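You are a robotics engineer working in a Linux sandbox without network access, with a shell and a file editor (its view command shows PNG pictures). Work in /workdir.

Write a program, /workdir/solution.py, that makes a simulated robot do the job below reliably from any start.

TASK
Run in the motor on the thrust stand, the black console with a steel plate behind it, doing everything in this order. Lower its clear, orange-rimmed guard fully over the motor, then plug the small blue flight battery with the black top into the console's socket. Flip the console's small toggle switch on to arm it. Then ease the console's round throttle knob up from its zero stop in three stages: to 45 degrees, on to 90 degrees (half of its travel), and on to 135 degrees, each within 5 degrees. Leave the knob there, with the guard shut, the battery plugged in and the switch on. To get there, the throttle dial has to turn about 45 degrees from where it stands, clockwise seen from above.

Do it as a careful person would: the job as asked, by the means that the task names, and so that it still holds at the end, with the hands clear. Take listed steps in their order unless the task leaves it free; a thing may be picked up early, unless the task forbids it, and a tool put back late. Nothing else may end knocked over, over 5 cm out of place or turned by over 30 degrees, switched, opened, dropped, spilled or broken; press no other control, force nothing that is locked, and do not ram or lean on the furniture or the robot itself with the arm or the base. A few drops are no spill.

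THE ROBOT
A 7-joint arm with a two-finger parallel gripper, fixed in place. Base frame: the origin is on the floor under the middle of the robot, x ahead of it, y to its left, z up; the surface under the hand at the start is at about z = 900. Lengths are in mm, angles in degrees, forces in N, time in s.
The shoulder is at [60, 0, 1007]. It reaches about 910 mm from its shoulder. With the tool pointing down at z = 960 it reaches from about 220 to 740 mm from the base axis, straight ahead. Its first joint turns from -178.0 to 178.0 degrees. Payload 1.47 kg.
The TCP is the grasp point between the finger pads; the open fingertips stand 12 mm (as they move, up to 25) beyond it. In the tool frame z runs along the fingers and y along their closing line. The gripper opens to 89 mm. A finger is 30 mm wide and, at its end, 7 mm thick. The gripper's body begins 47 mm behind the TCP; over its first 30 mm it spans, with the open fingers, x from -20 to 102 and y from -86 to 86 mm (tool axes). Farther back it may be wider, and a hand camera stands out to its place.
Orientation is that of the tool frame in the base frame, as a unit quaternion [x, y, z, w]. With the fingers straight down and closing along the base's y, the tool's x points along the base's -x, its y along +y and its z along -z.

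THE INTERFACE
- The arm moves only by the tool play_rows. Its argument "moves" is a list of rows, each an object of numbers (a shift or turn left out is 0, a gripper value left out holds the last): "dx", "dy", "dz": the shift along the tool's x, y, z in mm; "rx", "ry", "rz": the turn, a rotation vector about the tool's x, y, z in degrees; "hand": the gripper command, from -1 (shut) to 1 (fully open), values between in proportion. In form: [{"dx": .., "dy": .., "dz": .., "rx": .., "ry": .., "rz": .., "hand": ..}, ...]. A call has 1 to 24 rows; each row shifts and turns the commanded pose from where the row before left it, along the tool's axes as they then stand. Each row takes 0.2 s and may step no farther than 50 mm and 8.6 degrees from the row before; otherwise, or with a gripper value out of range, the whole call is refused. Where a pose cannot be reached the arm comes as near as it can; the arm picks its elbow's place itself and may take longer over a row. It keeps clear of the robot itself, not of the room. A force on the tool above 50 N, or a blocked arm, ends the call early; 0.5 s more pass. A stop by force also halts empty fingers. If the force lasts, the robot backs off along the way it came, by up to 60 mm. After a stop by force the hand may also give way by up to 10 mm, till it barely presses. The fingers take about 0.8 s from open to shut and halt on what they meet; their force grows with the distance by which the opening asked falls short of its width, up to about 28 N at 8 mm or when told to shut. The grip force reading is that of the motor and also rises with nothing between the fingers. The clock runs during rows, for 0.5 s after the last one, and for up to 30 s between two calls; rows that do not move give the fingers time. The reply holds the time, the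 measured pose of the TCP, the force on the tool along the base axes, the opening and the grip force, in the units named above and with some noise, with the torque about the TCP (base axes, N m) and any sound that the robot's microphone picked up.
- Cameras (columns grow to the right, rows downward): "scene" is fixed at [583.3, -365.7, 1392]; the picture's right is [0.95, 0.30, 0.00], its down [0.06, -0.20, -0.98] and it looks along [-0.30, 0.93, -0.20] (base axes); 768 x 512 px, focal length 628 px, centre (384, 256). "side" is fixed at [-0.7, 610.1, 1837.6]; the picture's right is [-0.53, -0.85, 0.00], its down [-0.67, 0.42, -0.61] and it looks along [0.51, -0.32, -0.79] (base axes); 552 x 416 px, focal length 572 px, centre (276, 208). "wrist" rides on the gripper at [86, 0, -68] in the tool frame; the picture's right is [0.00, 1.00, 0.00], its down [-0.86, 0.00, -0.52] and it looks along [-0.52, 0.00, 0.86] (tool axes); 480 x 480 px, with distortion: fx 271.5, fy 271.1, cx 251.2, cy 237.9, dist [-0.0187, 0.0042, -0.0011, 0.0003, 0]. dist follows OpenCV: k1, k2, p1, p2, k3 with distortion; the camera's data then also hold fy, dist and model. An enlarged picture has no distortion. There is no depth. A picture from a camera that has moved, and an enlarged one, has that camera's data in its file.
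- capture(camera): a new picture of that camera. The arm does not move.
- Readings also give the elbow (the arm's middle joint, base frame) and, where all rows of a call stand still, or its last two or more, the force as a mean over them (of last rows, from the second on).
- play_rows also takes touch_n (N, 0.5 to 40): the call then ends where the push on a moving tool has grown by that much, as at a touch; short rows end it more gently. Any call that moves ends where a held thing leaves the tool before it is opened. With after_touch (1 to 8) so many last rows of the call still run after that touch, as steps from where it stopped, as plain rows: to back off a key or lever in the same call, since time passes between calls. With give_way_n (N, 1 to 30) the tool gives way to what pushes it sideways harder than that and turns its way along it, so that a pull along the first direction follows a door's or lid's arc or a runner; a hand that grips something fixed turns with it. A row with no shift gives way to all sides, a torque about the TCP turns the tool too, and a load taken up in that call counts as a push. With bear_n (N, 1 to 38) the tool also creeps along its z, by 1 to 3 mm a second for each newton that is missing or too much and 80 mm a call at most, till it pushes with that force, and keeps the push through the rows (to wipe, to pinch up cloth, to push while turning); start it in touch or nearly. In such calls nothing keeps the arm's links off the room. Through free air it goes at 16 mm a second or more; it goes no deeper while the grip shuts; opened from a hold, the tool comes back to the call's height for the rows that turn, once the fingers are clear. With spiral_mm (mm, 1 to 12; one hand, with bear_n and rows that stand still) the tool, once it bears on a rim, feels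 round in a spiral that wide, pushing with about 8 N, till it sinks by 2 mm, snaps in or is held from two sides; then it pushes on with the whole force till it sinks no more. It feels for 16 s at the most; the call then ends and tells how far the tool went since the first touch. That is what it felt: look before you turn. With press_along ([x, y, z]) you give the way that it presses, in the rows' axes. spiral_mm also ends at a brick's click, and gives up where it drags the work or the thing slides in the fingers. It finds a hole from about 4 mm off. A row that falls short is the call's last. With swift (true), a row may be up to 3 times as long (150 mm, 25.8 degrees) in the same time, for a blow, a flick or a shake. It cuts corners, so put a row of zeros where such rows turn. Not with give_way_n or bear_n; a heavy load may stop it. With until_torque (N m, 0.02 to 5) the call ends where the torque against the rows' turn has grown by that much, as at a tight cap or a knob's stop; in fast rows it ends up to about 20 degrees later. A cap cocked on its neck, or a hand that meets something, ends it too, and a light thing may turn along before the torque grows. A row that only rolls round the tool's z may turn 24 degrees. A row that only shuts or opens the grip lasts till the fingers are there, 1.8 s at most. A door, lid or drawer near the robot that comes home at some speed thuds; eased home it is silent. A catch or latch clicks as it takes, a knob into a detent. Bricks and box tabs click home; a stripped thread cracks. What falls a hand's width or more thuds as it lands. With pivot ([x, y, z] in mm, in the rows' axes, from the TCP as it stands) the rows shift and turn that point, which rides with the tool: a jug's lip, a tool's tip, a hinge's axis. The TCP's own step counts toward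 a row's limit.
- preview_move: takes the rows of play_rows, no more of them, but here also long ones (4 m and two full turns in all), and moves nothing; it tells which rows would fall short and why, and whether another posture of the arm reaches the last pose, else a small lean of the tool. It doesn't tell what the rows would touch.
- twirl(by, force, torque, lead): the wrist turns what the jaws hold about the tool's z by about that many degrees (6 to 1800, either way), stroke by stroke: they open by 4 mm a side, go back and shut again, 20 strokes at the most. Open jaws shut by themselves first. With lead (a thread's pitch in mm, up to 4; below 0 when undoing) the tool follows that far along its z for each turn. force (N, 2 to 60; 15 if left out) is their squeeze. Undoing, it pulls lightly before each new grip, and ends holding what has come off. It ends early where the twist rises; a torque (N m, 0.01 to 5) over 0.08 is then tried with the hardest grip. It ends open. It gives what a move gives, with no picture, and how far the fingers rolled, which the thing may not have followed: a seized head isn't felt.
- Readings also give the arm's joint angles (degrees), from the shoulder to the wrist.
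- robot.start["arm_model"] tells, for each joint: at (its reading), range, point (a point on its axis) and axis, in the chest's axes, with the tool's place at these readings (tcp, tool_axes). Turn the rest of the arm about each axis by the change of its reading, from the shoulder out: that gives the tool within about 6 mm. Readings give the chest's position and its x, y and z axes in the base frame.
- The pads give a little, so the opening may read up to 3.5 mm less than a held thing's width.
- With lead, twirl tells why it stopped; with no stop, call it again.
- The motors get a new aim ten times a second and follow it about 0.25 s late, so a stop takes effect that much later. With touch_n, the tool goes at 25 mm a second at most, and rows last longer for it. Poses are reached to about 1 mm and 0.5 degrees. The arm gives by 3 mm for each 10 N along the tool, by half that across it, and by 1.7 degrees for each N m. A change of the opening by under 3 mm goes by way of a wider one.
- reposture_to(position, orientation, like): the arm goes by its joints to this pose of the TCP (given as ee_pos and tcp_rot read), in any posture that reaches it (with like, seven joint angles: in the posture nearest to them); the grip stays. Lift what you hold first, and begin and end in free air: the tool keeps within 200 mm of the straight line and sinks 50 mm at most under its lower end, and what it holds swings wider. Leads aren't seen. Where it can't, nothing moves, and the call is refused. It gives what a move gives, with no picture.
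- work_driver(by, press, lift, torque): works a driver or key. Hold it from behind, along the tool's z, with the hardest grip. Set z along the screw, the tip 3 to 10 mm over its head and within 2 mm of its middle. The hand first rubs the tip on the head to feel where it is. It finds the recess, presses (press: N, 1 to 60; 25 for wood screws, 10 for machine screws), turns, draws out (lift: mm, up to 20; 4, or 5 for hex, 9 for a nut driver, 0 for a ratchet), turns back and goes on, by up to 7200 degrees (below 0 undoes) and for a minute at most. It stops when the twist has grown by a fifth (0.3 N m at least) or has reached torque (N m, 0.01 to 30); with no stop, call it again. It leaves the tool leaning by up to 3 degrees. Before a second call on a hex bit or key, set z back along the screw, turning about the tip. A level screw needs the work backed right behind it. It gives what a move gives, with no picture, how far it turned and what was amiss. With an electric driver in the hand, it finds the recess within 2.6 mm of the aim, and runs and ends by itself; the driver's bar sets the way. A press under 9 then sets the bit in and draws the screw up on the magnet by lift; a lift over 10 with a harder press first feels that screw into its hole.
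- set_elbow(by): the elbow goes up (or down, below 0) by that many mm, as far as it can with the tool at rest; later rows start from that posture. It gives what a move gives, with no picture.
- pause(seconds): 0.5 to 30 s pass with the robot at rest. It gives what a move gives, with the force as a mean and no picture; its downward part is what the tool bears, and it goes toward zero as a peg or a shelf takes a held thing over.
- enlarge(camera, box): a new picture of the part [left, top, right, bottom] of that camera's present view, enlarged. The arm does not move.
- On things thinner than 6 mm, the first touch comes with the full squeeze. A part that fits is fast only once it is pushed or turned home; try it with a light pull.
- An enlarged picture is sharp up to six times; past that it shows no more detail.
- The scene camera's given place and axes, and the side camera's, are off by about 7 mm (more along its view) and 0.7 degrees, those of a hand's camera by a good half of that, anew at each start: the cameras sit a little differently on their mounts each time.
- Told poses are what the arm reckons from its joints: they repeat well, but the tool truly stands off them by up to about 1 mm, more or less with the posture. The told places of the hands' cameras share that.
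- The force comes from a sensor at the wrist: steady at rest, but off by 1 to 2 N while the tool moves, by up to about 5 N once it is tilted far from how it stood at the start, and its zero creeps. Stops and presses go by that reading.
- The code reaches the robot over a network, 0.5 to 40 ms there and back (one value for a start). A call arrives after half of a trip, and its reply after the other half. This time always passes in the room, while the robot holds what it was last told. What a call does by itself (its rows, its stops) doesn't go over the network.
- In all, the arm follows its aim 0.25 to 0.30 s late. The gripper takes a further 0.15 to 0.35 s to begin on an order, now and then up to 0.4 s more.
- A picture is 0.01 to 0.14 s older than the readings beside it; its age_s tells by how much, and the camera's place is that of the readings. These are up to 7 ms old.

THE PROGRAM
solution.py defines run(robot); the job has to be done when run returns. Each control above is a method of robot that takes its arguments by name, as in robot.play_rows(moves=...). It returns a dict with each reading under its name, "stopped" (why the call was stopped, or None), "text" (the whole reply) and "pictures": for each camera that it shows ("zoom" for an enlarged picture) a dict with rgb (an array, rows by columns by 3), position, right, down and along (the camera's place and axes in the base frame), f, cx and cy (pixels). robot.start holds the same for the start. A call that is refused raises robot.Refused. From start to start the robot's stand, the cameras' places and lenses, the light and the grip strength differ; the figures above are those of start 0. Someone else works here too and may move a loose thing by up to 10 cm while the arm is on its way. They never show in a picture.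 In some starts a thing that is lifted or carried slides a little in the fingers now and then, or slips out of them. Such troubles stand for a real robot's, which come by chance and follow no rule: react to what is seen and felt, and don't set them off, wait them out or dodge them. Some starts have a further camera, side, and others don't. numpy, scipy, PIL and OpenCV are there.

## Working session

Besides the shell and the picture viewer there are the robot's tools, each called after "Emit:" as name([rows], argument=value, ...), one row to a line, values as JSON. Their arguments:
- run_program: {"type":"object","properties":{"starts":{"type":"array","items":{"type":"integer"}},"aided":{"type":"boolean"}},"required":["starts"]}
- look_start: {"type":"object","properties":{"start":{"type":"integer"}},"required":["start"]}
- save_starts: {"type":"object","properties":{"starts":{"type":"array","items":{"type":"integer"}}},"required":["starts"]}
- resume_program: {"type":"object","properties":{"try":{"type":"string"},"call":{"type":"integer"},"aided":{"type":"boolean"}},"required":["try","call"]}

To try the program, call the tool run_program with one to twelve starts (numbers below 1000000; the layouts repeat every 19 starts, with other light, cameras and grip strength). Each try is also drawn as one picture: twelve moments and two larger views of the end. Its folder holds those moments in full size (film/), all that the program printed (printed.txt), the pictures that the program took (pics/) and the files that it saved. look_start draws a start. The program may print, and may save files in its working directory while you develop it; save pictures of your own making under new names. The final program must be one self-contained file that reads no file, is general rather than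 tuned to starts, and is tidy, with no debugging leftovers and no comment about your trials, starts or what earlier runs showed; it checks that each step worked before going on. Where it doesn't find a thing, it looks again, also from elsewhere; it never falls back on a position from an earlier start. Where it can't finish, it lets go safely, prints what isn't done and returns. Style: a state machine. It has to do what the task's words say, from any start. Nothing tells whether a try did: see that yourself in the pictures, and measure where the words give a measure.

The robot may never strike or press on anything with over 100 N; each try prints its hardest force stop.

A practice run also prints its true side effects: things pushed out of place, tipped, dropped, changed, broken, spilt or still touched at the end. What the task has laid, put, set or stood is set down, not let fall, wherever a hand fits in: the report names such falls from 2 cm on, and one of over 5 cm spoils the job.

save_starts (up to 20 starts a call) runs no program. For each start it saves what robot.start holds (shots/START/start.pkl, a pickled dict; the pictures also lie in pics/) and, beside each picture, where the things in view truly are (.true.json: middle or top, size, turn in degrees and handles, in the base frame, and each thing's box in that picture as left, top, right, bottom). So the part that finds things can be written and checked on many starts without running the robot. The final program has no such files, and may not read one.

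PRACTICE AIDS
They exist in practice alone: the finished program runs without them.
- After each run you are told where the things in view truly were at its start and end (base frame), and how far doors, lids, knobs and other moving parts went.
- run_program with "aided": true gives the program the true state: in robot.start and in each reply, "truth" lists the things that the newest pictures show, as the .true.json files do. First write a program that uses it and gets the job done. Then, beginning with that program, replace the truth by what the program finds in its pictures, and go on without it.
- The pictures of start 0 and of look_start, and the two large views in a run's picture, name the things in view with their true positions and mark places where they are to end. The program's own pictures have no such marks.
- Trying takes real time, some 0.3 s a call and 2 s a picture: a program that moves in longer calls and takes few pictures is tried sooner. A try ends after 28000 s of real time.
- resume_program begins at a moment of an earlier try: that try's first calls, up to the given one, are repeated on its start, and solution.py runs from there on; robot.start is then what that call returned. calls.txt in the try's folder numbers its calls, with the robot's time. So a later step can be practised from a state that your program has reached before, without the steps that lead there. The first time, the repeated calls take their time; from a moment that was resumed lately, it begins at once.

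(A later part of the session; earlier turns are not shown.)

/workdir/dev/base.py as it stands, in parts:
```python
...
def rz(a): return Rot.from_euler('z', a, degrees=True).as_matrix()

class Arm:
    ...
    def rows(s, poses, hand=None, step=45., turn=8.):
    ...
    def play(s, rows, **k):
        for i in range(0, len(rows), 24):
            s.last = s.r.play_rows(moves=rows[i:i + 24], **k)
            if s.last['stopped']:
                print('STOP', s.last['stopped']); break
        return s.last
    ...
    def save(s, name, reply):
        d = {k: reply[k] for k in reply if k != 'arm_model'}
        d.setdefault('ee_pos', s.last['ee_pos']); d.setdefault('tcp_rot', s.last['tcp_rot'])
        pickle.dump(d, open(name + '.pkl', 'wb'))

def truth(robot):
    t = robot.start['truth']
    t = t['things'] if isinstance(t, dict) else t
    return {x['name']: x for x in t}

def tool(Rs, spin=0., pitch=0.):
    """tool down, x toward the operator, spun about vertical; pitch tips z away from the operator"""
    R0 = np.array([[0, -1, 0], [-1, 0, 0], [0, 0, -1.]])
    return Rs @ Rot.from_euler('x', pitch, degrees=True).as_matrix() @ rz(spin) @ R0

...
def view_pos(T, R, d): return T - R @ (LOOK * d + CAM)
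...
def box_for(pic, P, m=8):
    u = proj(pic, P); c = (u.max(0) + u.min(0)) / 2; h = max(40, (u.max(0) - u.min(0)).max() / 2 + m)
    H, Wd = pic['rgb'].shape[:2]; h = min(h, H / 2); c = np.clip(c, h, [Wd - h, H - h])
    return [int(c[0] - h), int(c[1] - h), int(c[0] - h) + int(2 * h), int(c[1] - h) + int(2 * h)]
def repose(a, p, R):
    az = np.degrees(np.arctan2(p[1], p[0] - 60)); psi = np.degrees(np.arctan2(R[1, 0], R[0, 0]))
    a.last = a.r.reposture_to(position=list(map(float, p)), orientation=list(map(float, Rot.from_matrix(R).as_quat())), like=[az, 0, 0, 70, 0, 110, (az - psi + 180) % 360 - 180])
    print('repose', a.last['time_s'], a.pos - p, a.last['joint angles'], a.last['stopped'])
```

Emit:
run_program(starts=[1,3], aided=true)

```text
start 1: the program ran to its end; ended at 33 s after 54 calls; force stops 0; side effects: none; picture: runs/004_start1/film.png
truly, at the start (base frame, mm): propeller guard middle [687.0, -518.0, 1110.0], turned to 60.0 degrees (shut 0.0, open 100.0); thrust stand middle [629.0, -459.0, 923.0], turned -135.0 degrees; throttle dial middle [578.0, -288.0, 944.0], turned to 0.0 degrees (shut 0.0, open 180.0)
truly, at the end (base frame, mm): propeller guard middle [687.0, -518.0, 1110.0], turned to 60.0 degrees (shut 0.0, open 100.0); thrust stand middle [629.0, -459.0, 923.0], turned -135.0 degrees; arming switch middle [488.0, -378.0, 951.0], turned to -0.0 degrees (shut 0.0, open 40.0); throttle dial middle [578.0, -288.0, 944.0], turned to 0.0 degrees (shut 0.0, open 180.0); flight battery middle [349.0, -419.0, 939.0], turned -135.0 degrees; small anticlockwise propeller middle [686.0, -218.0, 904.0], turned -45.0 degrees; cell tester button middle [309.0, -521.0, 923.0], slid to -0.0 (shut 0.0, open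 2.0); propeller nut middle [665.0, -495.0, 971.0], turned -135.0 degrees; cell tester middle [340.0, -551.0, 916.0], turned -135.0 degrees; thrust stand motor middle [665.0, -495.0, 954.0], turned to -0.0 degrees (shut 0.0, open 360.0); ultrasonic bath start button middle [760.0, -208.0, 941.0], slid to -0.0 (shut 0.0, open 2.0); small anticlockwise propeller middle [489.0, -580.0, 904.0], turned -135.0 degrees; flight battery middle [236.0, -624.0, 939.0], turned -126.0 degrees; nut driver middle [786.0, -62.0, 915.0], turned -133.0 degrees
truly, parts that move: propeller guard turns from 0 (shut) to 100 (open) degrees: 60 at the start, 60 to 60 on the way, 60 at the end; throttle dial turns from 0 (shut) to 180 (open) degrees: 0 at the start, 0 to 0 on the way, 0 at the end; thrust stand motor turns from 0 (shut) to 360 (open) degrees: -0 at the start, -0 to -0 on the way, -0 at the end; ultrasonic bath start button slides from 0 (shut) to 2 (open) mm: -0 at the start, -0 to -0 on the way, -0 at the end; cell tester button slides from 0 (shut) to 2 (open) mm: -0 at the start, -0 to -0 on the way, -0 at the end; ultrasonic bath lid turns from 0 (shut) to 100 (open) degrees: -0 at the start, -0 to -0 on the way, -0 at the end; arming switch turns from 0 (shut) to 40 (open) degrees: -0 at the start, -0 to -0 on the way, -0 at the end; charger mode dial turns from 0 (shut) to 120 (open) degrees: 0 at the start, 0 to 0 on the way, 0 at the end
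repose 3.4 [-0.36 -0.19  0.4 ] [-36.7, 9.3, -7.8, 40.8, 1.5, 130.1, -88.2] None
go err [0.51 1.25 0.68] [ 0.22 -0.03 -0.01] F [0.0, -0.1, 0.4] w 88.7 j [-33.2, -11.1, 0.4, 107.5, -4.4, 63.9, -136.6]
go err [-0.24 -1.04 -1.26] [ 0.18 -0.02  0.07] F [-0.1, -0.5, 0.3] w 88.7 j [-47.9, -37.4, 17.7, 148.2, -1.1, 23.8, -73.7]
go err [ 0.14 -0.14  0.74] [-0.15  0.22  0.13] F [-0.4, -0.4, 0.1] w 88.7 j [-61.4, -11.9, 25.8, 107.9, 1.1, 58.3, -35.5]
go err [-0.32  0.62 -1.17] [-0.05  0.02 -0.2 ] F [0.1, -0.1, 0.1] w 88.7 j [-69.1, -12.0, 30.5, 107.4, 3.6, 58.2, 6.1]
go err [ 0.39 -0.15  0.63] [-0.3  -0.08  0.15] F [0.2, -0.3, 0.0] w 88.7 j [-77.7, -16.4, 34.5, 111.0, 9.6, 57.5, 59.3]
go err [-0.15 -0.11 -0.47] [ 0.24 -0.29 -0.05] F [0.0, -0.3, 0.1] w 88.7 j [-85.5, -14.3, 41.5, 106.1, 9.6, 65.1, 119.3]
go err [ 1.29 -0.63  0.08] [-0.36 -0.03  0.18] F [0.3, -0.1, -0.2] w 88.7 j [-86.4, 7.3, 34.2, 89.9, -4.1, 83.8, 82.8]
go err [-0.11 -0.17  0.38] [0.22 0.1  0.14] F [0.4, 0.0, -0.1] w 88.7 j [-86.0, 28.0, 48.1, 66.9, -20.2, 103.4, 2.2]
go err [0.24 1.03 0.38] [-0.11 -0.04 -0.08] F [0.0, 0.1, 0.0] w 88.7 j [-116.2, 15.8, 70.7, 89.0, -14.8, 86.0, -90.0]
go err [-0.31 -1.19 -0.5 ] [ 0.09 -0.07 -0.05] F [-0.4, -0.4, -0.1] w 88.7 j [-112.6, -14.5, 67.8, 99.8, 13.6, 85.9, -151.4]
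1 88.7 0.2
0 44.8 0.1
-1 0.0 22.8

start 3: the program ran to its end; ended at 31 s after 54 calls; force stops 0; side effects: none; picture: runs/004_start3/film.png
truly, at the start (base frame, mm): propeller guard middle [553.0, 582.0, 1110.0], turned to 60.0 degrees (shut 0.0, open 100.0); thrust stand middle [494.0, 523.0, 923.0], turned -45.0 degrees; arming switch middle [413.0, 382.0, 951.0], turned to -0.0 degrees (shut 0.0, open 40.0); throttle dial middle [324.0, 472.0, 944.0], turned to 0.0 degrees (shut 0.0, open 180.0); flight battery middle [455.0, 243.0, 939.0], turned -45.0 degrees
truly, at the end (base frame, mm): propeller guard middle [553.0, 582.0, 1110.0], turned to 60.0 degrees (shut 0.0, open 100.0); thrust stand middle [494.0, 523.0, 923.0], turned -45.0 degrees; arming switch middle [413.0, 382.0, 951.0], turned to -0.0 degrees (shut 0.0, open 40.0); throttle dial middle [324.0, 472.0, 944.0], turned to 0.0 degrees (shut 0.0, open 180.0); flight battery middle [455.0, 243.0, 939.0], turned -45.0 degrees; small anticlockwise propeller middle [253.0, 580.0, 904.0], turned 45.0 degrees; cell tester button middle [556.0, 203.0, 923.0], slid to -0.0 (shut 0.0, open 2.0); propeller nut middle [530.0, 559.0, 971.0], turned -45.0 degrees; cell tester middle [587.0, 234.0, 916.0], turned -45.0 degrees; thrust stand motor middle [530.0, 559.0, 954.0], turned to -0.0 degrees (shut 0.0, open 360.0); ultrasonic bath start button middle [244.0, 654.0, 941.0], slid to -0.0 (shut 0.0, open 2.0); small anticlockwise propeller middle [616.0, 383.0, 904.0], turned -45.0 degrees; nut driver middle [97.0, 680.0, 915.0], turned -43.0 degrees; flight battery middle [659.0, 130.0, 939.0], turned -36.0 degrees
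truly, parts that move: propeller guard turns from 0 (shut) to 100 (open) degrees: 60 at the start, 60 to 60 on the way, 60 at the end; arming switch turns from 0 (shut) to 40 (open) degrees: -0 at the start, -0 to -0 on the way, -0 at the end; throttle dial turns from 0 (shut) to 180 (open) degrees: 0 at the start, 0 to 0 on the way, 0 at the end; thrust stand motor turns from 0 (shut) to 360 (open) degrees: -0 at the start, -0 to -0 on the way, -0 at the end; ultrasonic bath start button slides from 0 (shut) to 2 (open) mm: -0 at the start, -0 to -0 on the way, -0 at the end; cell tester button slides from 0 (shut) to 2 (open) mm: -0 at the start, -0 to -0 on the way, -0 at the end; ultrasonic bath lid turns from 0 (shut) to 100 (open) degrees: -0 at the start, -0 to -0 on the way, -0 at the end; charger mode dial turns from 0 (shut) to 120 (open) degrees: 0 at the start, 0 to 0 on the way, 0 at the end
repose 1.7 [-0.11  0.34 -0.4 ] [43.0, -4.4, 2.2, 58.5, 0.2, 126.1, -89.7] None
go err [0.85 0.11 0.48] [ 0.12  0.17 -0.06] F [0.5, -0.7, -0.2] w 88.8 j [57.7, -21.0, -0.9, 116.6, -4.9, 64.7, -136.9]
go err [ 0.24 -0.14  0.24] [ 0.14 -0.07 -0.11] F [-0.2, 0.0, -0.3] w 88.8 j [44.1, -50.5, 16.2, 155.2, 4.4, 29.9, -78.3]
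go err [0.14 0.34 0.64] [ 0.19 -0.08  0.18] F [-0.6, -0.3, 0.0] w 88.8 j [26.0, -23.3, 24.9, 117.3, 8.0, 59.1, -41.5]
go err [-0.82  0.48 -0.47] [ 0.01  0.35 -0.22] F [0.1, 0.4, 0.2] w 88.8 j [17.1, -23.5, 29.7, 115.9, 12.1, 60.3, -1.3]
go err [ 0.85 -0.31 -0.57] [-0.31 -0.35 -0.05] F [0.2, -0.2, -0.5] w 88.8 j [5.9, -29.6, 34.5, 119.5, 20.8, 60.7, 49.4]
go err [-0.09 -0.15  0.63] [ 0.3  -0.41  0.04] F [0.2, -0.4, -0.3] w 88.8 j [-8.5, -31.2, 43.9, 113.8, 25.9, 70.8, 105.1]
go err [ 0.23  1.59 -0.82] [-0.23  0.34  0.48] F [-0.3, 0.0, -0.4] w 88.8 j [-12.3, -4.1, 42.5, 100.8, 3.1, 82.1, 74.2]
go err [ 0.67 -0.91  0.68] [ 0.11 -0.13 -0.27] F [-0.2, -0.2, -0.3] w 88.8 j [-9.0, 15.1, 50.7, 82.9, -12.4, 97.4, -3.5]
go err [-1.03 -0.26 -0.52] [-0.3  -0.12  0.08] F [-0.4, -0.1, -0.4] w 88.8 j [-21.0, -4.3, 50.0, 100.3, 3.3, 82.8, -106.5]
go err [0.39 0.09 0.1 ] [-0.39  0.3  -0.07] F [0.2, -0.4, -0.4] w 88.8 j [-4.4, -23.4, 46.5, 109.7, 16.4, 86.8, -156.2]
1 88.8 0.1
0 44.0 0.1
-1 0.0 17.4
```

```bash
cd /workdir; cat > dev/pk.py <<'EOF'
import sys, pickle
from PIL import Image, ImageDraw
def load(f):
    d=pickle.load(open(f,'rb')); p=list(d['pictures'].values())[0]; p['ee_pos']=d['ee_pos']; p['tcp_rot']=d['tcp_rot']; return p
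if __name__=='__main__':
    out,nx,w=sys.argv[1],int(sys.argv[2]),int(sys.argv[3]); files=sys.argv[4:]
    ims=[Image.fromarray(load(f)['rgb']) for f in files]
    ims=[i.resize((w,int(i.height*w/i.width)),Image.LANCZOS) for i in ims]
    h=max(i.height for i in ims)
    im=Image.new('RGB',(w*nx,h*((len(ims)+nx-1)//nx)))
    for k,a in enumerate(ims):
        ImageDraw.Draw(a).text((4,4),files[k][5:],fill=(255,0,0)); im.paste(a,((k%nx)*w,(k//nx)*h))
    im.save(out,quality=90)
EOF
r=runs/004_start1; python3 dev/pk.py v/a.jpg 4 420 $r/over.pkl $r/con{0,1,3}_z0.pkl $r/con{1,3}_z1.pkl $r/con1_z2.pkl $r/bat{0,1}_z0.pkl $r/grip{0,1,2}_z0.pkl
```

```text
(no output)
```

View /workdir/v/a.jpg

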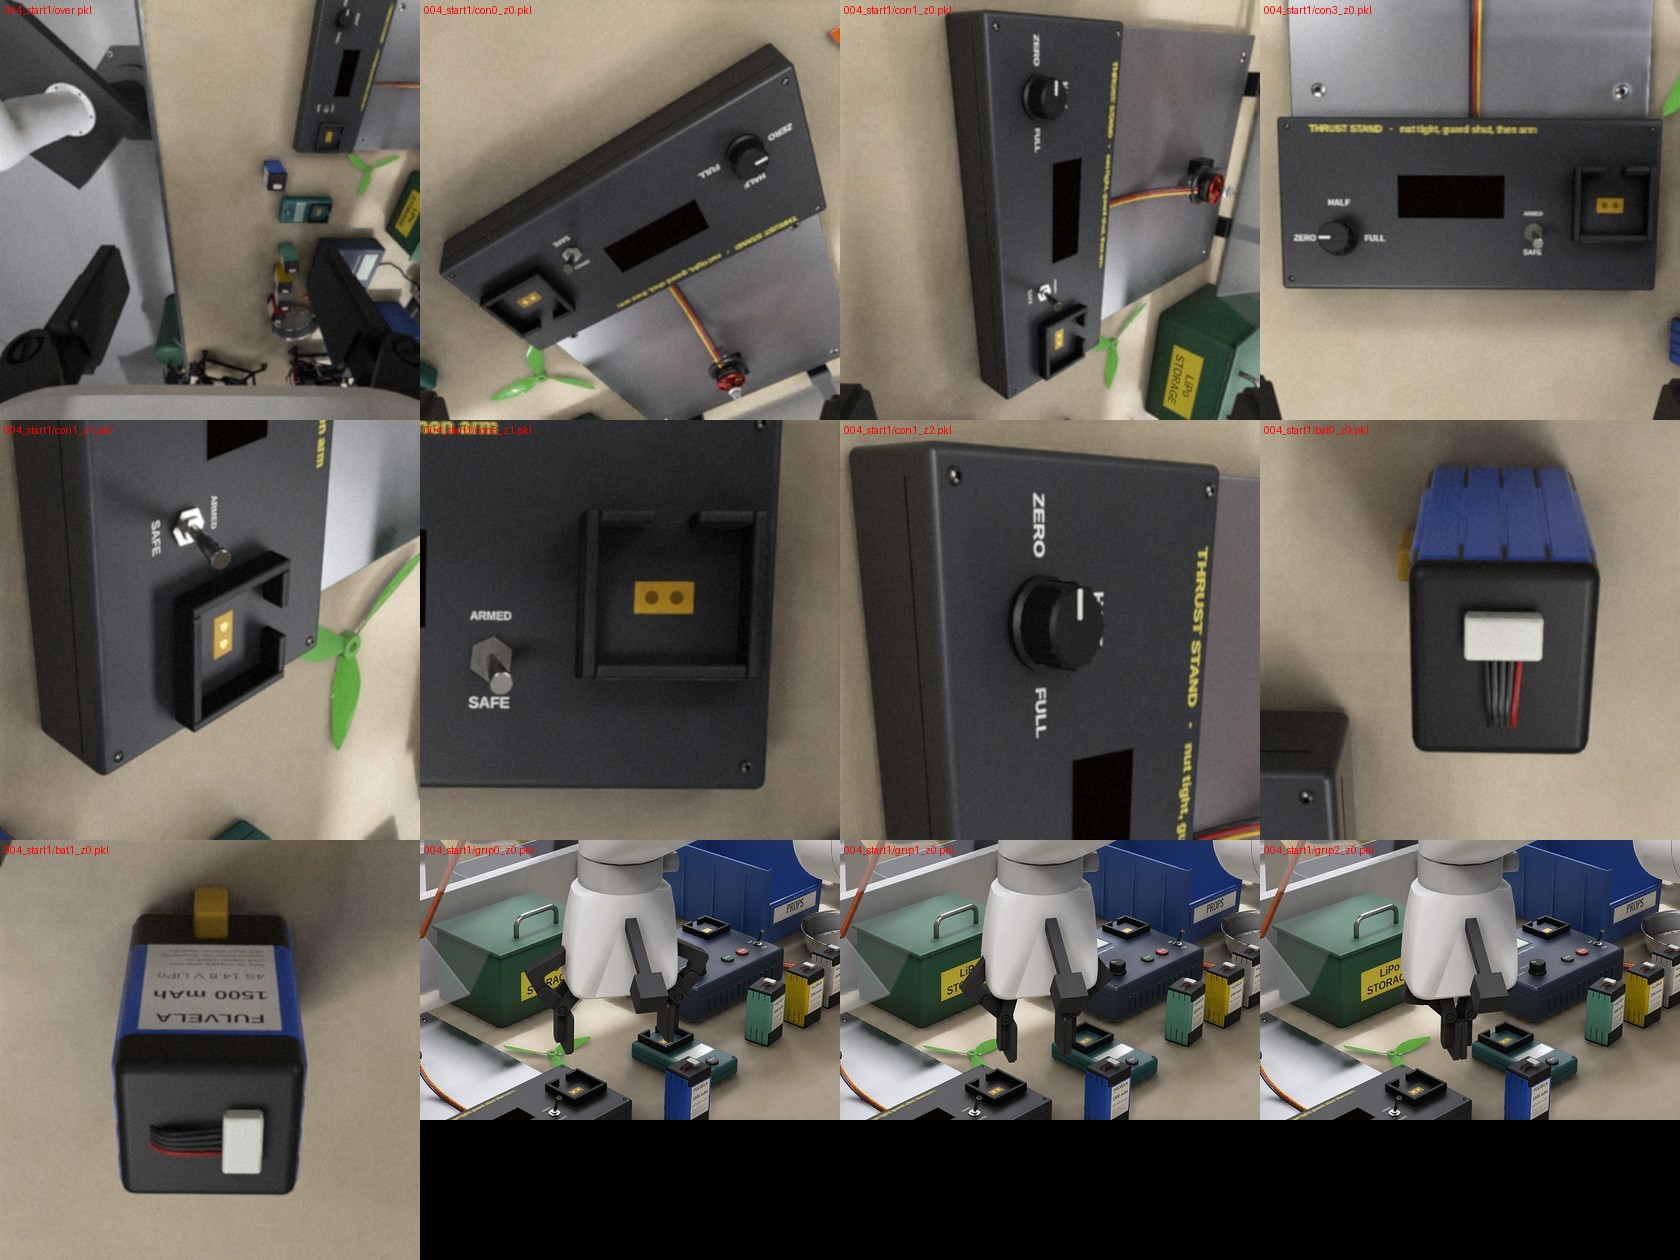

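```bash
cd /workdir; cat > dev/ba.py <<'EOF'
import sys, glob, cv2, numpy as np
sys.path.insert(0,'dev')
from pk import load
from base import *
from scipy.optimize import least_squares
from scipy.ndimage import map_coordinates
def cam(p): 
    R=np.array([p['right'],p['down'],p['along']]); u,_,v=np.linalg.svd(R); return u@v
def project(p,P,m=np.zeros(6)):
    q=(np.atleast_2d(P)-p['position'])@cam(p).T
    q=q@Rot.from_rotvec(m[3:6],degrees=True).as_matrix().T+m[:3]
    return q[:,:2]/q[:,2:]*p['f']+[p['cx'],p['cy']]
def world(s,P): return np.atleast_2d(P)@rz(s[3]).T+s[:3]
def rect(p,s,m,x0,x1,y0,y1,z,res):
    X,Y=np.meshgrid(np.arange(x0,x1,res),np.arange(y1,y0,-res))
    u=project(p,world(s,np.c_[X.ravel(),Y.ravel(),np.full(X.size,z)]),m).astype('f4').reshape(*X.shape,2)
    return cv2.remap(p['rgb'],u[...,0],u[...,1],cv2.INTER_CUBIC),X,Y
RUNS={'runs/004_start1':np.array([629,-459,900,-135.]),'runs/004_start3':np.array([494,523,900,-45.])}
if __name__=='__main__':
    ims=[]
    for r,s in RUNS.items():
        for i in (0,3,5):
            ims.append(rect(load(f'{r}/con{i}_z0.pkl'),s,np.zeros(6),-135,135,-200,-70,36,.4)[0])
    cv2.imwrite('v/a.png',np.vstack([np.hstack([a,b]) for a,b in zip(ims[:3],ims[3:])])[...,::-1])
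EOF
python3 dev/ba.py; cat runs/004_start1/pics/006_zoom.json; python3 -c "
import sys; sys.path.insert(0,'dev')
from pk import load
p=load('runs/004_start1/con1_z0.pkl'); p.pop('rgb'); print(p)"
```

```text
{"position": [435.2, -184.2, 1175.4], "right": [0.9438, 0.2807, 0.1747], "down": [0.0632, -0.6719, 0.738], "along": [0.3245, -0.6855, -0.6518], "f": 518.1, "cx": 247.3, "cy": 366.1, "age_s": 0.045}{'position': array([ 462.9, -136.9, 1139.2]), 'right': array([ 0.4999, -0.4984,  0.7083]), 'down': array([-0.8637, -0.348 ,  0.3648]), 'along': array([ 0.0647, -0.794 , -0.6044]), 'f': 499.8, 'cx': 246.1, 'cy': 360.8, 'age_s': 0.022, 'ee_pos': [436.8, -232.6, 1091.3], 'tcp_rot': [0.853, 0.354, 0.147, 0.355]}
```

View /workdir/v/a.png

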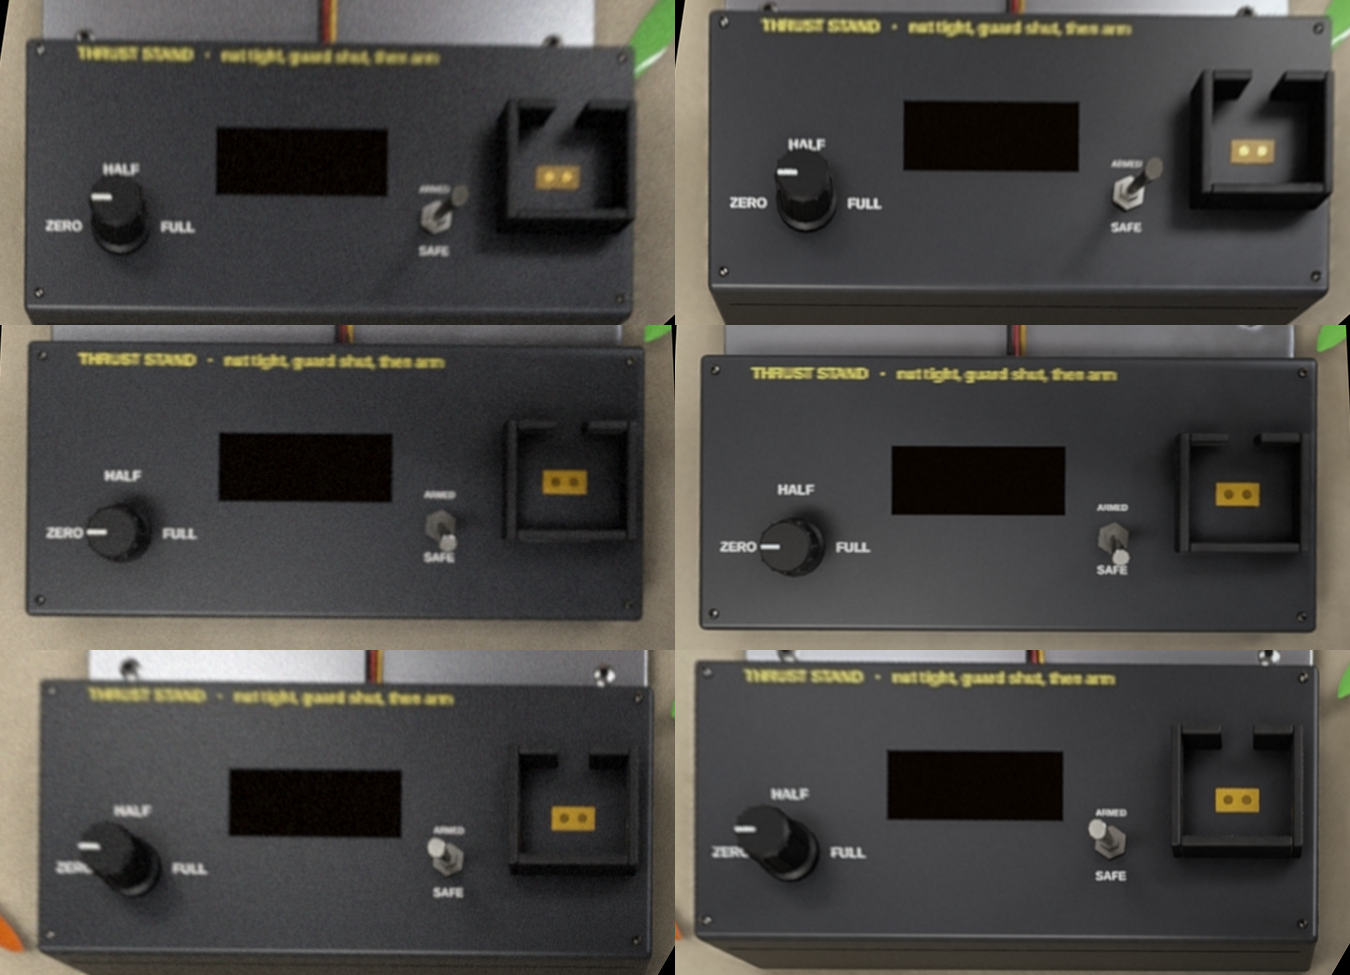

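```bash
cd /workdir; cat > dev/ba2.py <<'EOF'
from ba import *
def cen(w,X,Y): return np.array([(w*X).sum(),(w*Y).sum()])/w.sum()
def feats(p,s):
    im,X,Y=rect(p,s,np.zeros(6),-140,140,-205,-65,36,.2); g=cv2.GaussianBlur(im.astype('f4'),(0,0),1.5); L=g.mean(2)
    ok=im.sum(2)>=0
    k=cv2.boxFilter(L,-1,(330,120))[ : , :]; k=np.where((abs(X+13)<18)&(abs(Y+133)<18),k,999); i=np.unravel_index(k.argmin(),k.shape); c=np.array([X[i],Y[i]])
    sel=(abs(X-c[0])<42)&(abs(Y-c[1])<20); lo=k[i]; hi=np.median(L[sel&((abs(X-c[0])>38)|(abs(Y-c[1])>17))])
    m=((L<(lo+hi)/2)&sel).astype('u1'); cs=max(cv2.findContours(m,0,1)[0],key=len)[:,0]; pts=np.c_[X[0,cs[:,0]],Y[cs[:,1],0]]
    c=cen(m,X,Y); lines=[]
    for ax,sg,h,o in ((0,-1,35,13.5),(1,1,13.5,35),(0,1,35,13.5),(1,-1,13.5,35)):
        q=pts[(abs((pts[:,ax]-c[ax])*sg-h)<3)&(abs(pts[:,1-ax]-c[1-ax])<o-3)]
        a,b=np.polyfit(q[:,1-ax],q[:,ax]+sg*.1,1); l=np.zeros(3); l[ax]=1; l[1-ax]=-a; l[2]=-b; lines.append(l)
    F={}
    for j in range(4):
        h=np.cross(lines[j],lines[(j+1)%4]); F[f'd{j}']=h[:2]/h[2]
    yel=(g[...,0]+g[...,1])/2-g[...,2]; wh=g.min(2)
    def blob(n,ch,dx,dy,hx,hy,binary=False):
        cc=c+[dx,dy]
        for _ in range(3):
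            sel=(abs(X-cc[0])<hx)&(abs(Y-cc[1])<hy); v=ch[sel]; b=np.percentile(v,25); t=np.percentile(v,97)
            w=np.clip((ch-b)/(t-b)-.25,0,.5 if binary else 1)*sel; cc=cen(w,X,Y)
        F[n]=cc
    blob('plug',yel,104,-6.5,13,8,True); blob('FULL',wh,-50,-26.5,9,4); blob('HALF',wh,-73,-3.5,10,4); blob('ZERO',wh,-96,-26.5,9,4)
    blob('SAFE',wh,54,-35.5,9,3.5); blob('ARMED',wh,54,-11,9,3); blob('TS',yel,-68,43,26,5)
    return {n:project(p,world(s,[*v,36]))[0] for n,v in F.items()},F
obs=[];views=[]
for ri,(r,s) in enumerate(RUNS.items()):
    for i in range(6):
        p=load(f'{r}/con{i}_z0.pkl'); u,F=feats(p,s); views.append((ri,p))
        for n in u: obs.append((len(views)-1,n,u[n],F[n]))
names=sorted({o[1] for o in obs}); S0=list(RUNS.values())
P0=np.array([[*np.median([o[3] for o in obs if o[1]==n],0),36] for n in names])
def unpack(x): return x[:8].reshape(2,4),x[8:22].reshape(2,7),x[22:22+6*len(views)].reshape(-1,6),x[22+6*len(views):].reshape(-1,3)
def res(x,full=False):
    S,M,E,P=unpack(x); r=[]
    for v,n,u,_ in obs:
        ri,p=views[v]; q=dict(p); q['f']=p['f']*(1+M[ri,6]/100)
        r.append(project(q,world(S0[ri]+S[ri],P0[names.index(n)]+P[names.index(n)]),M[ri,:6]+E[v])[0]-u)
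    r=np.array(r)
    if full: return r
    return np.r_[r.ravel()/.2,(S/[.4,.4,.4,.1]).ravel(),(M/[5,5,5,1,1,1,1]).ravel(),(E/[.4,.4,.4,.06,.06,.06]).ravel(),(P/[50,50,1]).ravel()]
x=np.zeros(22+6*len(views)+3*len(names))
x=least_squares(res,x,loss='soft_l1').x; x=least_squares(res,x,loss='cauchy',f_scale=2).x
S,M,E,P=unpack(x); print(S,M,E,sep='\n'); r=res(x,True)
for n,q in zip(names,P0+P): print(n,q,np.array([np.linalg.norm(e) for e,o in zip(r,obs) if o[1]==n]).round(1))
pickle.dump((S,M,E),open('dev/cal.pkl','wb'))
EOF
PYTHONPATH=dev python3 dev/ba2.py
```

```text
Traceback (most recent call last):
  File "/workdir/dev/ba2.py", line 1, in <module>
    from ba import *
  File "/workdir/dev/ba.py", line 1, in <module>
    import sys, glob, cv2, numpy as np
ModuleNotFoundError: No module named 'cv2'
```

```bash
cd /workdir; echo $PYTHONPATH; python3 dev/ba2.py
```

```text
[[-0.35  0.58 -0.21  0.  ]
 [ 0.59  0.35  0.29 -0.  ]]
[[ 0.36 -2.72 -0.67  0.04 -0.24  0.46  0.26]
 [-1.94  2.97  0.56 -0.13  0.01  0.35  0.31]]
[[ 0.05 -0.5  -0.16  0.05  0.01 -0.  ]
 [ 0.02  0.03  0.09  0.   -0.01 -0.01]
 [-0.08  0.07  0.06 -0.02 -0.02  0.03]
 [ 0.05  0.16  0.01 -0.02 -0.    0.  ]
 [ 0.1   0.03  0.06  0.    0.01  0.01]
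 [-0.13  0.06 -0.07 -0.01  0.01 -0.02]
 [ 0.1   0.15  0.08 -0.04  0.01  0.06]
 [ 0.22 -0.09 -0.34  0.01  0.02 -0.01]
 [ 0.06 -0.05  0.38 -0.01  0.01  0.03]
 [ 0.02  0.12 -0.04  0.   -0.   -0.06]
 [-0.15 -0.04 -0.07  0.01 -0.02  0.01]
 [-0.27 -0.06  0.01  0.02 -0.02 -0.02]]
ARMED [  41.18 -139.55   35.99] [0.4 0.2 0.1 0.2 0.1 0.1 0.1 0.2 0.1 0.1 0.1 0.1]
FULL [ -62.68 -156.1    36.04] [0.  0.2 0.1 0.1 0.1 0.1 0.1 0.2 0.2 0.2 0.1 0.1]
HALF [ -85.56 -133.18   36.43] [ 0.2 11.8  0.1  0.1  0.1  0.1  0.2  8.7  0.3  0.1  0.1  0.2]
SAFE [  41.19 -164.49   36.01] [0.1 0.1 0.2 0.2 0.1 0.2 0.1 0.4 0.2 2.  0.1 0. ]
TS [-79.51 -86.62  36.29] [0.1 0.2 0.2 0.1 0.3 0.1 0.6 0.1 0.2 0.1 0.  0.2]
ZERO [-108.22 -156.04   36.19] [0.3 0.2 0.2 0.  1.3 1.5 0.2 0.3 0.2 0.2 1.7 1.2]
d0 [ -46.89 -115.61   36.07] [0.1 0.2 0.1 0.3 0.1 0.3 0.3 0.6 0.1 0.3 0.1 0.1]
d1 [  22.24 -115.37   35.74] [0.2 0.3 0.2 0.3 0.4 0.2 0.1 0.2 0.1 0.4 0.  0.2]
d2 [  22.16 -142.81   36.02] [0.1 0.6 0.1 0.1 0.  0.3 0.1 0.6 0.2 0.2 0.1 0.4]
d3 [ -46.95 -142.75   35.92] [0.2 0.2 0.1 0.2 0.1 0.4 0.1 0.2 0.2 0.2 0.3 0.1]
plug [  91.11 -134.1    35.69] [0.1 0.3 0.1 0.1 0.2 0.  0.1 0.1 0.1 0.2 0.1 0.1]
```

```bash
cd /workdir; cat > dev/meas.py <<'EOF'
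from ba import *
S,M,E=pickle.load(open('dev/cal.pkl','rb'))
def get(ri,name,v=None):
    r,s=list(RUNS.items())[ri]; p=load(f'{r}/{name}.pkl'); p['f']*=1+M[ri,6]/100
    return p,s+S[ri],M[ri,:6]+(E[ri*6+v] if v is not None else 0)
def grid(ri,name,v,cx,cy,z,h=32,gam=.6):
    res=2*h/480; im,X,Y=rect(*get(ri,name,v),cx-h,cx+h,cy-h,cy+h,z,res); im=(255*(im[:480,:480]/255.)**gam).astype('u1')
    for k in range(-30,31,5):
        a=int(round((h+k)/res)); c=(255,0,0) if k%10==0 else (0,255,0)
        for b in range(0,480,6): 
            if 0<=a<480: im[a,b]=c; im[b,a]=c
    cv2.putText(im,f'{name} c=({cx},{cy}) z={z}',(3,12),0,.45,(255,255,0)); return im
if __name__=='__main__':
    A=[grid(1,'con3_z1',3,91,-134,47),grid(1,'con5_z1',5,91,-134,47),grid(1,'con0_z1',0,91,-134,36)]
    B=[grid(1,'bat0_z0',None,170,-229,75),grid(1,'bat1_z0',None,170,-229,75),grid(1,'con0_z2',0,-85.5,-156,52)]
    cv2.imwrite('v/a.png',np.vstack([np.hstack(A),np.hstack(B)])[...,::-1])
EOF
python3 dev/meas.py
```

```text
(no output)
```

View /workdir/v/a.png

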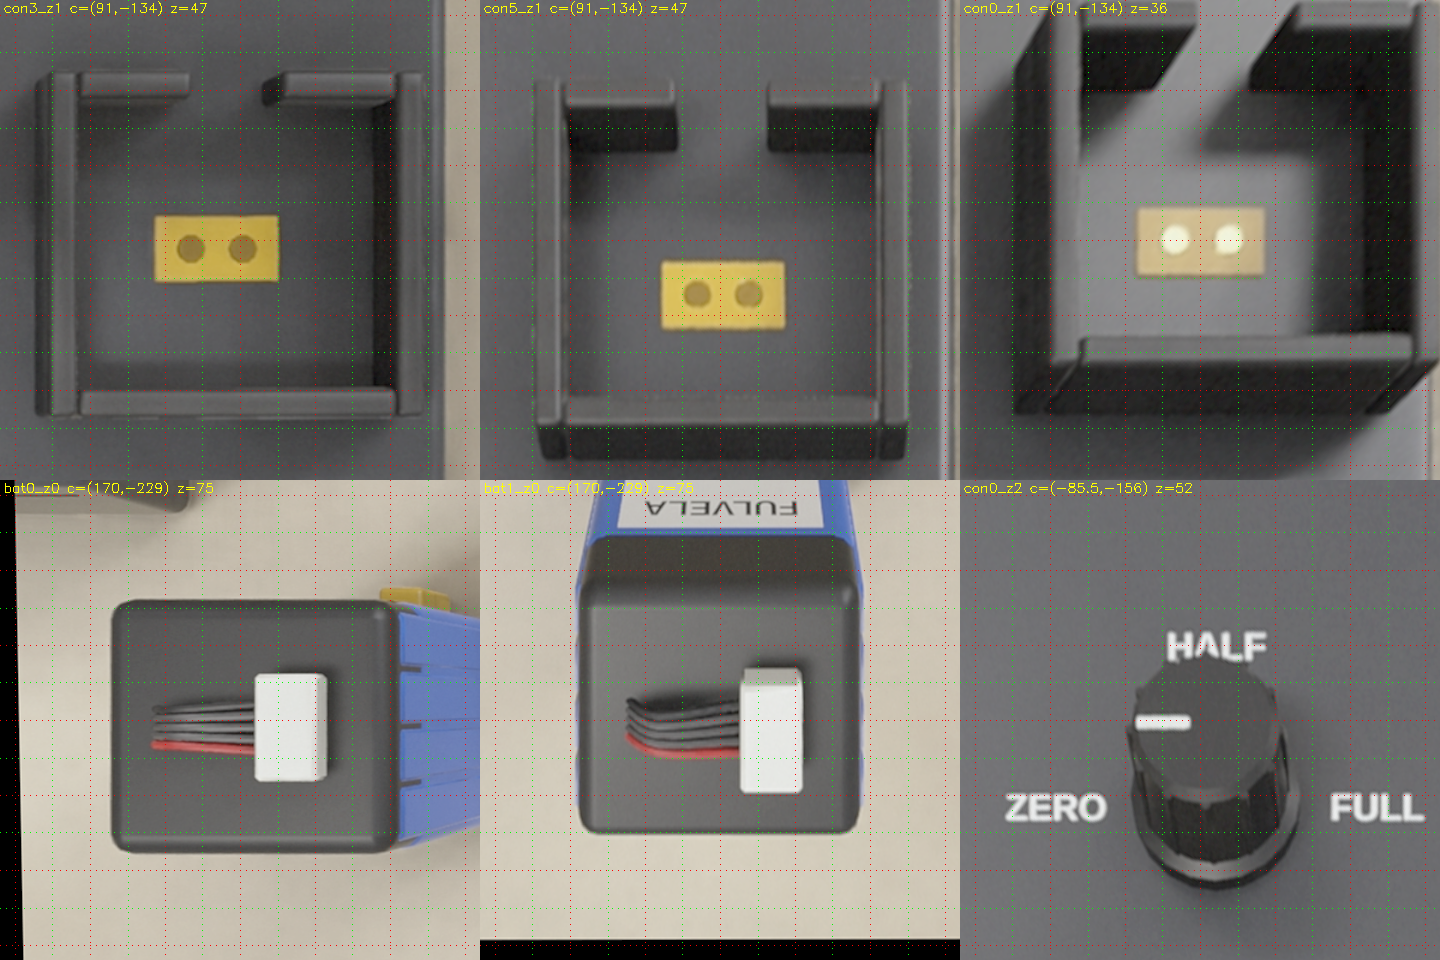

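```bash
cd /workdir; cat dev/base.py > solution.py; cat >> solution.py <<'EOF'

def run(robot):
    a = Arm(robot); T = truth(robot)
    st = T['thrust stand']; Rs = rz(st['yaw']); o = np.array([*st['centre'][:2], 900.]) + [.5, .4, 0]
    W = lambda *p: o + Rs @ np.array(p, float)
    def shot(n, sets=(), cam='wrist'):
        r = robot.capture(camera=cam); a.save(n, r)
        print(n, [(t['name'][:9], t.get('now', t['centre'])) for t in (r['truth']['things'] if isinstance(r['truth'], dict) else r['truth']) if t['name'] in ('propeller guard', 'arming switch', 'throttle dial', 'flight battery')])
        for i, P in enumerate(sets):
            z = robot.enlarge(camera=cam, box=box_for(r['pictures'][cam], np.array(P))); a.save(f'{n}_z{i}', z)
    def side(n):
        shot(n + 's', [[a.pos + np.array([x, y, z]) for x in (-70, 70) for y in (-70, 70) for z in (-60, 80)]], 'scene')
    def tell(n):
        l = a.last; print(n, l['time_s'], Rs.T @ (a.pos - o), 'F', Rs.T @ l['ft_force'], 'T', Rs.T @ l['torque'], 'w', l['width'], l['gripper_force'], l['stopped'], {k: l[k] for k in l if k not in KEYS})
    def go(p, R=None, hand=None, **k):
        a.play(a.rows([(np.array(p), a.rot if R is None else R)], hand, k.pop('step', 45), k.pop('turn', 8)), **k)
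    H = lambda w: w / 44.4 - 1
    B = lambda x0, x1, y0, y1, z0, z1: [W(x, y, z) for x in (x0, x1) for y in (y0, y1) for z in (z0, z1)]
    con = B(-125, 125, -190, -85, 36, 36)
    repose(a, W(60, -340, 420), tool(Rs, -90)); KEYS = set(a.last)
    for i, (spin, pitch) in enumerate([(-30, 20), (-240, 25), (-135, 25)]):
        R = tool(Rs, spin, pitch); go(view_pos(W(0, -140, 36), R, 310), R); shot(f'con{i}', [con])
    p = W(0, -250, 330); R = tool(Rs, -90, 55)
    go(W(0, -280, 250)); go(p, R); tell('t0'); a.last = robot.pause(seconds=1); tell('t1'); a.play([{}]); tell('t2'); go(p, R); tell('t3'); go(p, R); tell('t4'); go(p, R); tell('t5')
    def handle(t):
        t = np.radians(t); return W(0, 174 - 271 * np.cos(t) - 23.5 * np.sin(t), 118 + 271 * np.sin(t) - 23.5 * np.cos(t))
    R2 = tool(Rs, -90, 75); go(view_pos(W(0, 70, 280), R2, 380), R2); shot('guard0', [B(-130, 130, 30, 180, 110, 350)])
    z = R[:, 2]
    go(handle(60) - 110 * z, R, H(45)); shot('guard1', [[handle(60) + Rs @ [x, 0, 0] for x in (-55, 55)]])
    go(handle(60) - 12 * z, R, step=15, touch_n=6); tell('at'); side('g2'); shot('guard2')
    a.play([{'hand': -1}]); tell('shut'); side('g3')
    for t0 in range(60, 0, -10):
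        a.play(a.rows([(handle(t) - 12 * z, R) for t in np.arange(t0 - 2, t0 - 11, -2)])); tell(f'arc{t0 - 10}')
    side('g4'); shot('guard4')
    go(handle(-1) - 12 * z, R, step=2, touch_n=6); tell('press')
    a.play([{'hand': H(22)}]); tell('open'); go(handle(0) - 80 * z, R, step=15); tell('out'); side('g5'); shot('guard5')
    R = tool(Rs, -90); go(W(0, -200, 220), R, 1); go(W(170, -229.3, 170), R); shot('bat0', [B(145, 195, -250, -200, 0, 80)])
    go(W(170, -229.3, 70), R, H(70), step=20); tell('bat'); a.play([{'hand': -1}]); tell('shut'); shot('bat1')
    go(W(170, -229.3, 135), R, step=20); tell('lift'); shot('bat2'); side('b2')
    go(W(91.1, -134.1, 135), R, step=30); go(W(91.1, -134.1, 125), R, step=30); tell('over'); shot('bat3'); side('b3')
    go(W(91.1, -134.1, 100), R, step=3, touch_n=5); tell('in'); shot('bat4')
    a.play([{}] * 8, bear_n=20); tell('bear'); print(a.last['text']); shot('bat5'); side('b5')
    go(a.pos + [0, 0, 8], R, step=1, touch_n=24); tell('pull')
    a.play([{'hand': H(60)}]); go(W(91.1, -134.1, 190), R, step=20); shot('bat6')
    R = tool(Rs, -90, 15); go(W(41.2, -185, 150), R, -1); go(W(41.2, -185, 75), R, step=20); tell('sw0'); shot('sw0'); side('sw0')
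    for y in range(-173, -150, 3):
        go(W(41.2, y, 75), R, step=3, touch_n=12); tell(f'sw{y}'); 
    shot('sw1'); side('sw1')
    go(W(41.2, -175, 100), R); go(W(41.2, -175, 170), R); shot('sw2', [B(20, 62, -175, -130, 36, 66)])
    R = tool(Rs, -90); go(W(-85.5, -156, 170), R, H(40))
    for k in range(3):
        R0 = tool(Rs, -50); go(W(-85.5, -156, 110), R0); go(W(-85.5, -156, 64), R0, step=15, touch_n=5); tell('kn'); side(f'kn{k}')
        a.play([{'hand': -1}]); tell('shut'); shot(f'kn{k}a')
        a.play([{'rz': 5}] * 9); tell('turned'); a.play([{'hand': H(40)}]); go(W(-85.5, -156, 110)); shot(f'kn{k}b', [B(-100, -70, -170, -140, 36, 52)])
    go(W(-85.5, -200, 200)); shot('end', [con])
EOF
```

```text
(no output)
```

Emit:
run_program(starts=[3], aided=true)

```text
start 3: the program ran to its end; ended at 113 s after 128 calls; force stops 0; side effects: none; picture: runs/005_start3/film.png
truly, at the start (base frame, mm): propeller guard middle [553.0, 582.0, 1110.0], turned to 60.0 degrees (shut 0.0, open 100.0); thrust stand middle [494.0, 523.0, 923.0], turned -45.0 degrees; arming switch middle [413.0, 382.0, 951.0], turned to -0.0 degrees (shut 0.0, open 40.0); throttle dial middle [324.0, 472.0, 944.0], turned to 0.0 degrees (shut 0.0, open 180.0); flight battery middle [455.0, 243.0, 939.0], turned -45.0 degrees
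truly, at the end (base frame, mm): propeller guard middle [531.0, 559.0, 1059.0], turned to 33.4 degrees (shut 0.0, open 100.0); thrust stand middle [494.0, 523.0, 923.0], turned -45.0 degrees; arming switch middle [419.0, 389.0, 951.0], turned to 40.0 degrees (shut 0.0, open 40.0); throttle dial middle [324.0, 473.0, 944.0], turned to 133.7 degrees (shut 0.0, open 180.0); small anticlockwise propeller middle [253.0, 580.0, 904.0], turned 45.0 degrees; ultrasonic bath start button middle [244.0, 654.0, 941.0], slid to -0.0 (shut 0.0, open 2.0); flight battery middle [452.0, 246.0, 939.0], turned -46.0 degrees; thrust stand motor middle [530.0, 559.0, 954.0], turned to -0.0 degrees (shut 0.0, open 360.0); ultrasonic bath lid middle [281.0, 777.0, 1008.0], turned to -0.0 degrees (shut 0.0, open 100.0); nut driver middle [97.0, 680.0, 915.0], turned -43.0 degrees; ultrasonic bath middle [265.0, 760.0, 951.0], turned -45.0 degrees; small anticlockwise propeller middle [616.0, 383.0, 904.0], turned -45.0 degrees; cell tester button middle [556.0, 203.0, 923.0], slid to -0.0 (shut 0.0, open 2.0); cell tester middle [587.0, 234.0, 916.0], turned -45.0 degrees
truly, parts that move: propeller guard turns from 0 (shut) to 100 (open) degrees: 60 at the start, -0 to 60 on the way, 33.4 at the end; arming switch turns from 0 (shut) to 40 (open) degrees: -0 at the start, -0 to 40 on the way, 40 at the end; throttle dial turns from 0 (shut) to 180 (open) degrees: 0 at the start, 0 to 134 on the way, 133.7 at the end; thrust stand motor turns from 0 (shut) to 360 (open) degrees: -0 at the start, -0 to -0 on the way, -0 at the end; ultrasonic bath start button slides from 0 (shut) to 2 (open) mm: -0 at the start, -0 to -0 on the way, -0 at the end; cell tester button slides from 0 (shut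) to 2 (open) mm: -0 at the start, -0 to -0 on the way, -0 at the end; ultrasonic bath lid turns from 0 (shut) to 100 (open) degrees: -0 at the start, -0 to -0 on the way, -0 at the end; battery tin lid turns from 0 (shut) to 105 (open) degrees: -0 at the start, -0 to -0 on the way, -0 at the end
 turn about the tool's z of": [330.0, -50.0]}
kn0s [('propeller', 24.5), ('arming sw', 40.0), ('throttle ', 0.0), ('flight ba', [452.0, 246.0, 939.0])]
shut 86.9 [ -85.06 -156.91   64.5 ] F [ 0.85 -2.97  1.5 ] T [-0.16 -0.16  0.  ] w 22.4 20.7 None {'mean force': [-0.59, -1.09, 0.46], "joints allow a turn about the tool's z of": [330.0, -50.0]}
kn0a [('propeller', 24.5), ('arming sw', 40.0), ('throttle ', 0.0), ('flight ba', [452.0, 246.0, 939.0])]
turned 89.3 [ -85.21 -156.34   64.5 ] F [ 2.19 -4.17  1.7 ] T [ 0.09 -0.09 -0.02] w 22.4 21.2 None {"joints allow a turn about the tool's z of": [280.0, -100.0]}
kn0b [('propeller', 32.7), ('arming sw', 40.0), ('throttle ', 44.7), ('flight ba', [452.0, 246.0, 939.0])]
kn 95.9 [ -85.21 -155.78   64.3 ] F [-0.07  0.07  0.4 ] T [-0.01 -0.01  0.  ] w 40.5 0.0 None {"joints allow a turn about the tool's z of": [330.0, -50.0]}
kn1s [('propeller', 33.3), ('arming sw', 40.0), ('throttle ', 44.7), ('flight ba', [452.0, 246.0, 939.0])]
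shut 97.1 [ -84.64 -156.34   64.2 ] F [ 1.13 -2.83  1.2 ] T [-0.14 -0.11  0.  ] w 22.7 20.4 None {'mean force': [-0.61, -1.5, 0.46], "joints allow a turn about the tool's z of": [330.0, -50.0]}
kn1a [('propeller', 33.3), ('arming sw', 40.0), ('throttle ', 44.0), ('flight ba', [452.0, 246.0, 939.0])]
turned 99.5 [ -84.71 -156.41   64.3 ] F [-0.21 -0.64  0.4 ] T [ 0.13 -0.08  0.01] w 22.4 20.8 None {"joints allow a turn about the tool's z of": [280.0, -100.0]}
kn1b [('propeller', 33.4), ('arming sw', 40.0), ('throttle ', 89.0), ('flight ba', [452.0, 246.0, 939.0])]
kn 105.7 [ -85.56 -156.13   63.5 ] F [-0.49  0.07  0.3 ] T [-0.01 -0.07  0.  ] w 40.5 0.0 None {"joints allow a turn about the tool's z of": [330.0, -50.0]}
kn2s [('propeller', 33.4), ('arming sw', 40.0), ('throttle ', 89.0), ('flight ba', [452.0, 246.0, 939.0])]
shut 107.1 [ -84.85 -156.41   63.6 ] F [ 1.06 -3.46  1.2 ] T [ 0.01 -0.04  0.  ] w 22.7 20.9 None {'mean force': [-0.67, -1.03, 0.68], "joints allow a turn about the tool's z of": [330.0, -50.0]}
kn2a [('propeller', 33.4), ('arming sw', 40.0), ('throttle ', 88.9), ('flight ba', [452.0, 246.0, 939.0])]
turned 109.5 [ -84.85 -156.27   63.7 ] F [ 2.55 -2.4   0.3 ] T [-0.04 -0.01  0.  ] w 22.7 20.9 None {"joints allow a turn about the tool's z of": [280.0, -100.0]}
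kn2b [('propeller', 33.4), ('arming sw', 40.0), ('throttle ', 133.7), ('flight ba', [452.0, 246.0, 939.0])]
end [('propeller', 33.4), ('arming sw', 40.0), ('throttle ', 133.7), ('flight ba', [452.0, 246.0, 939.0])]
```

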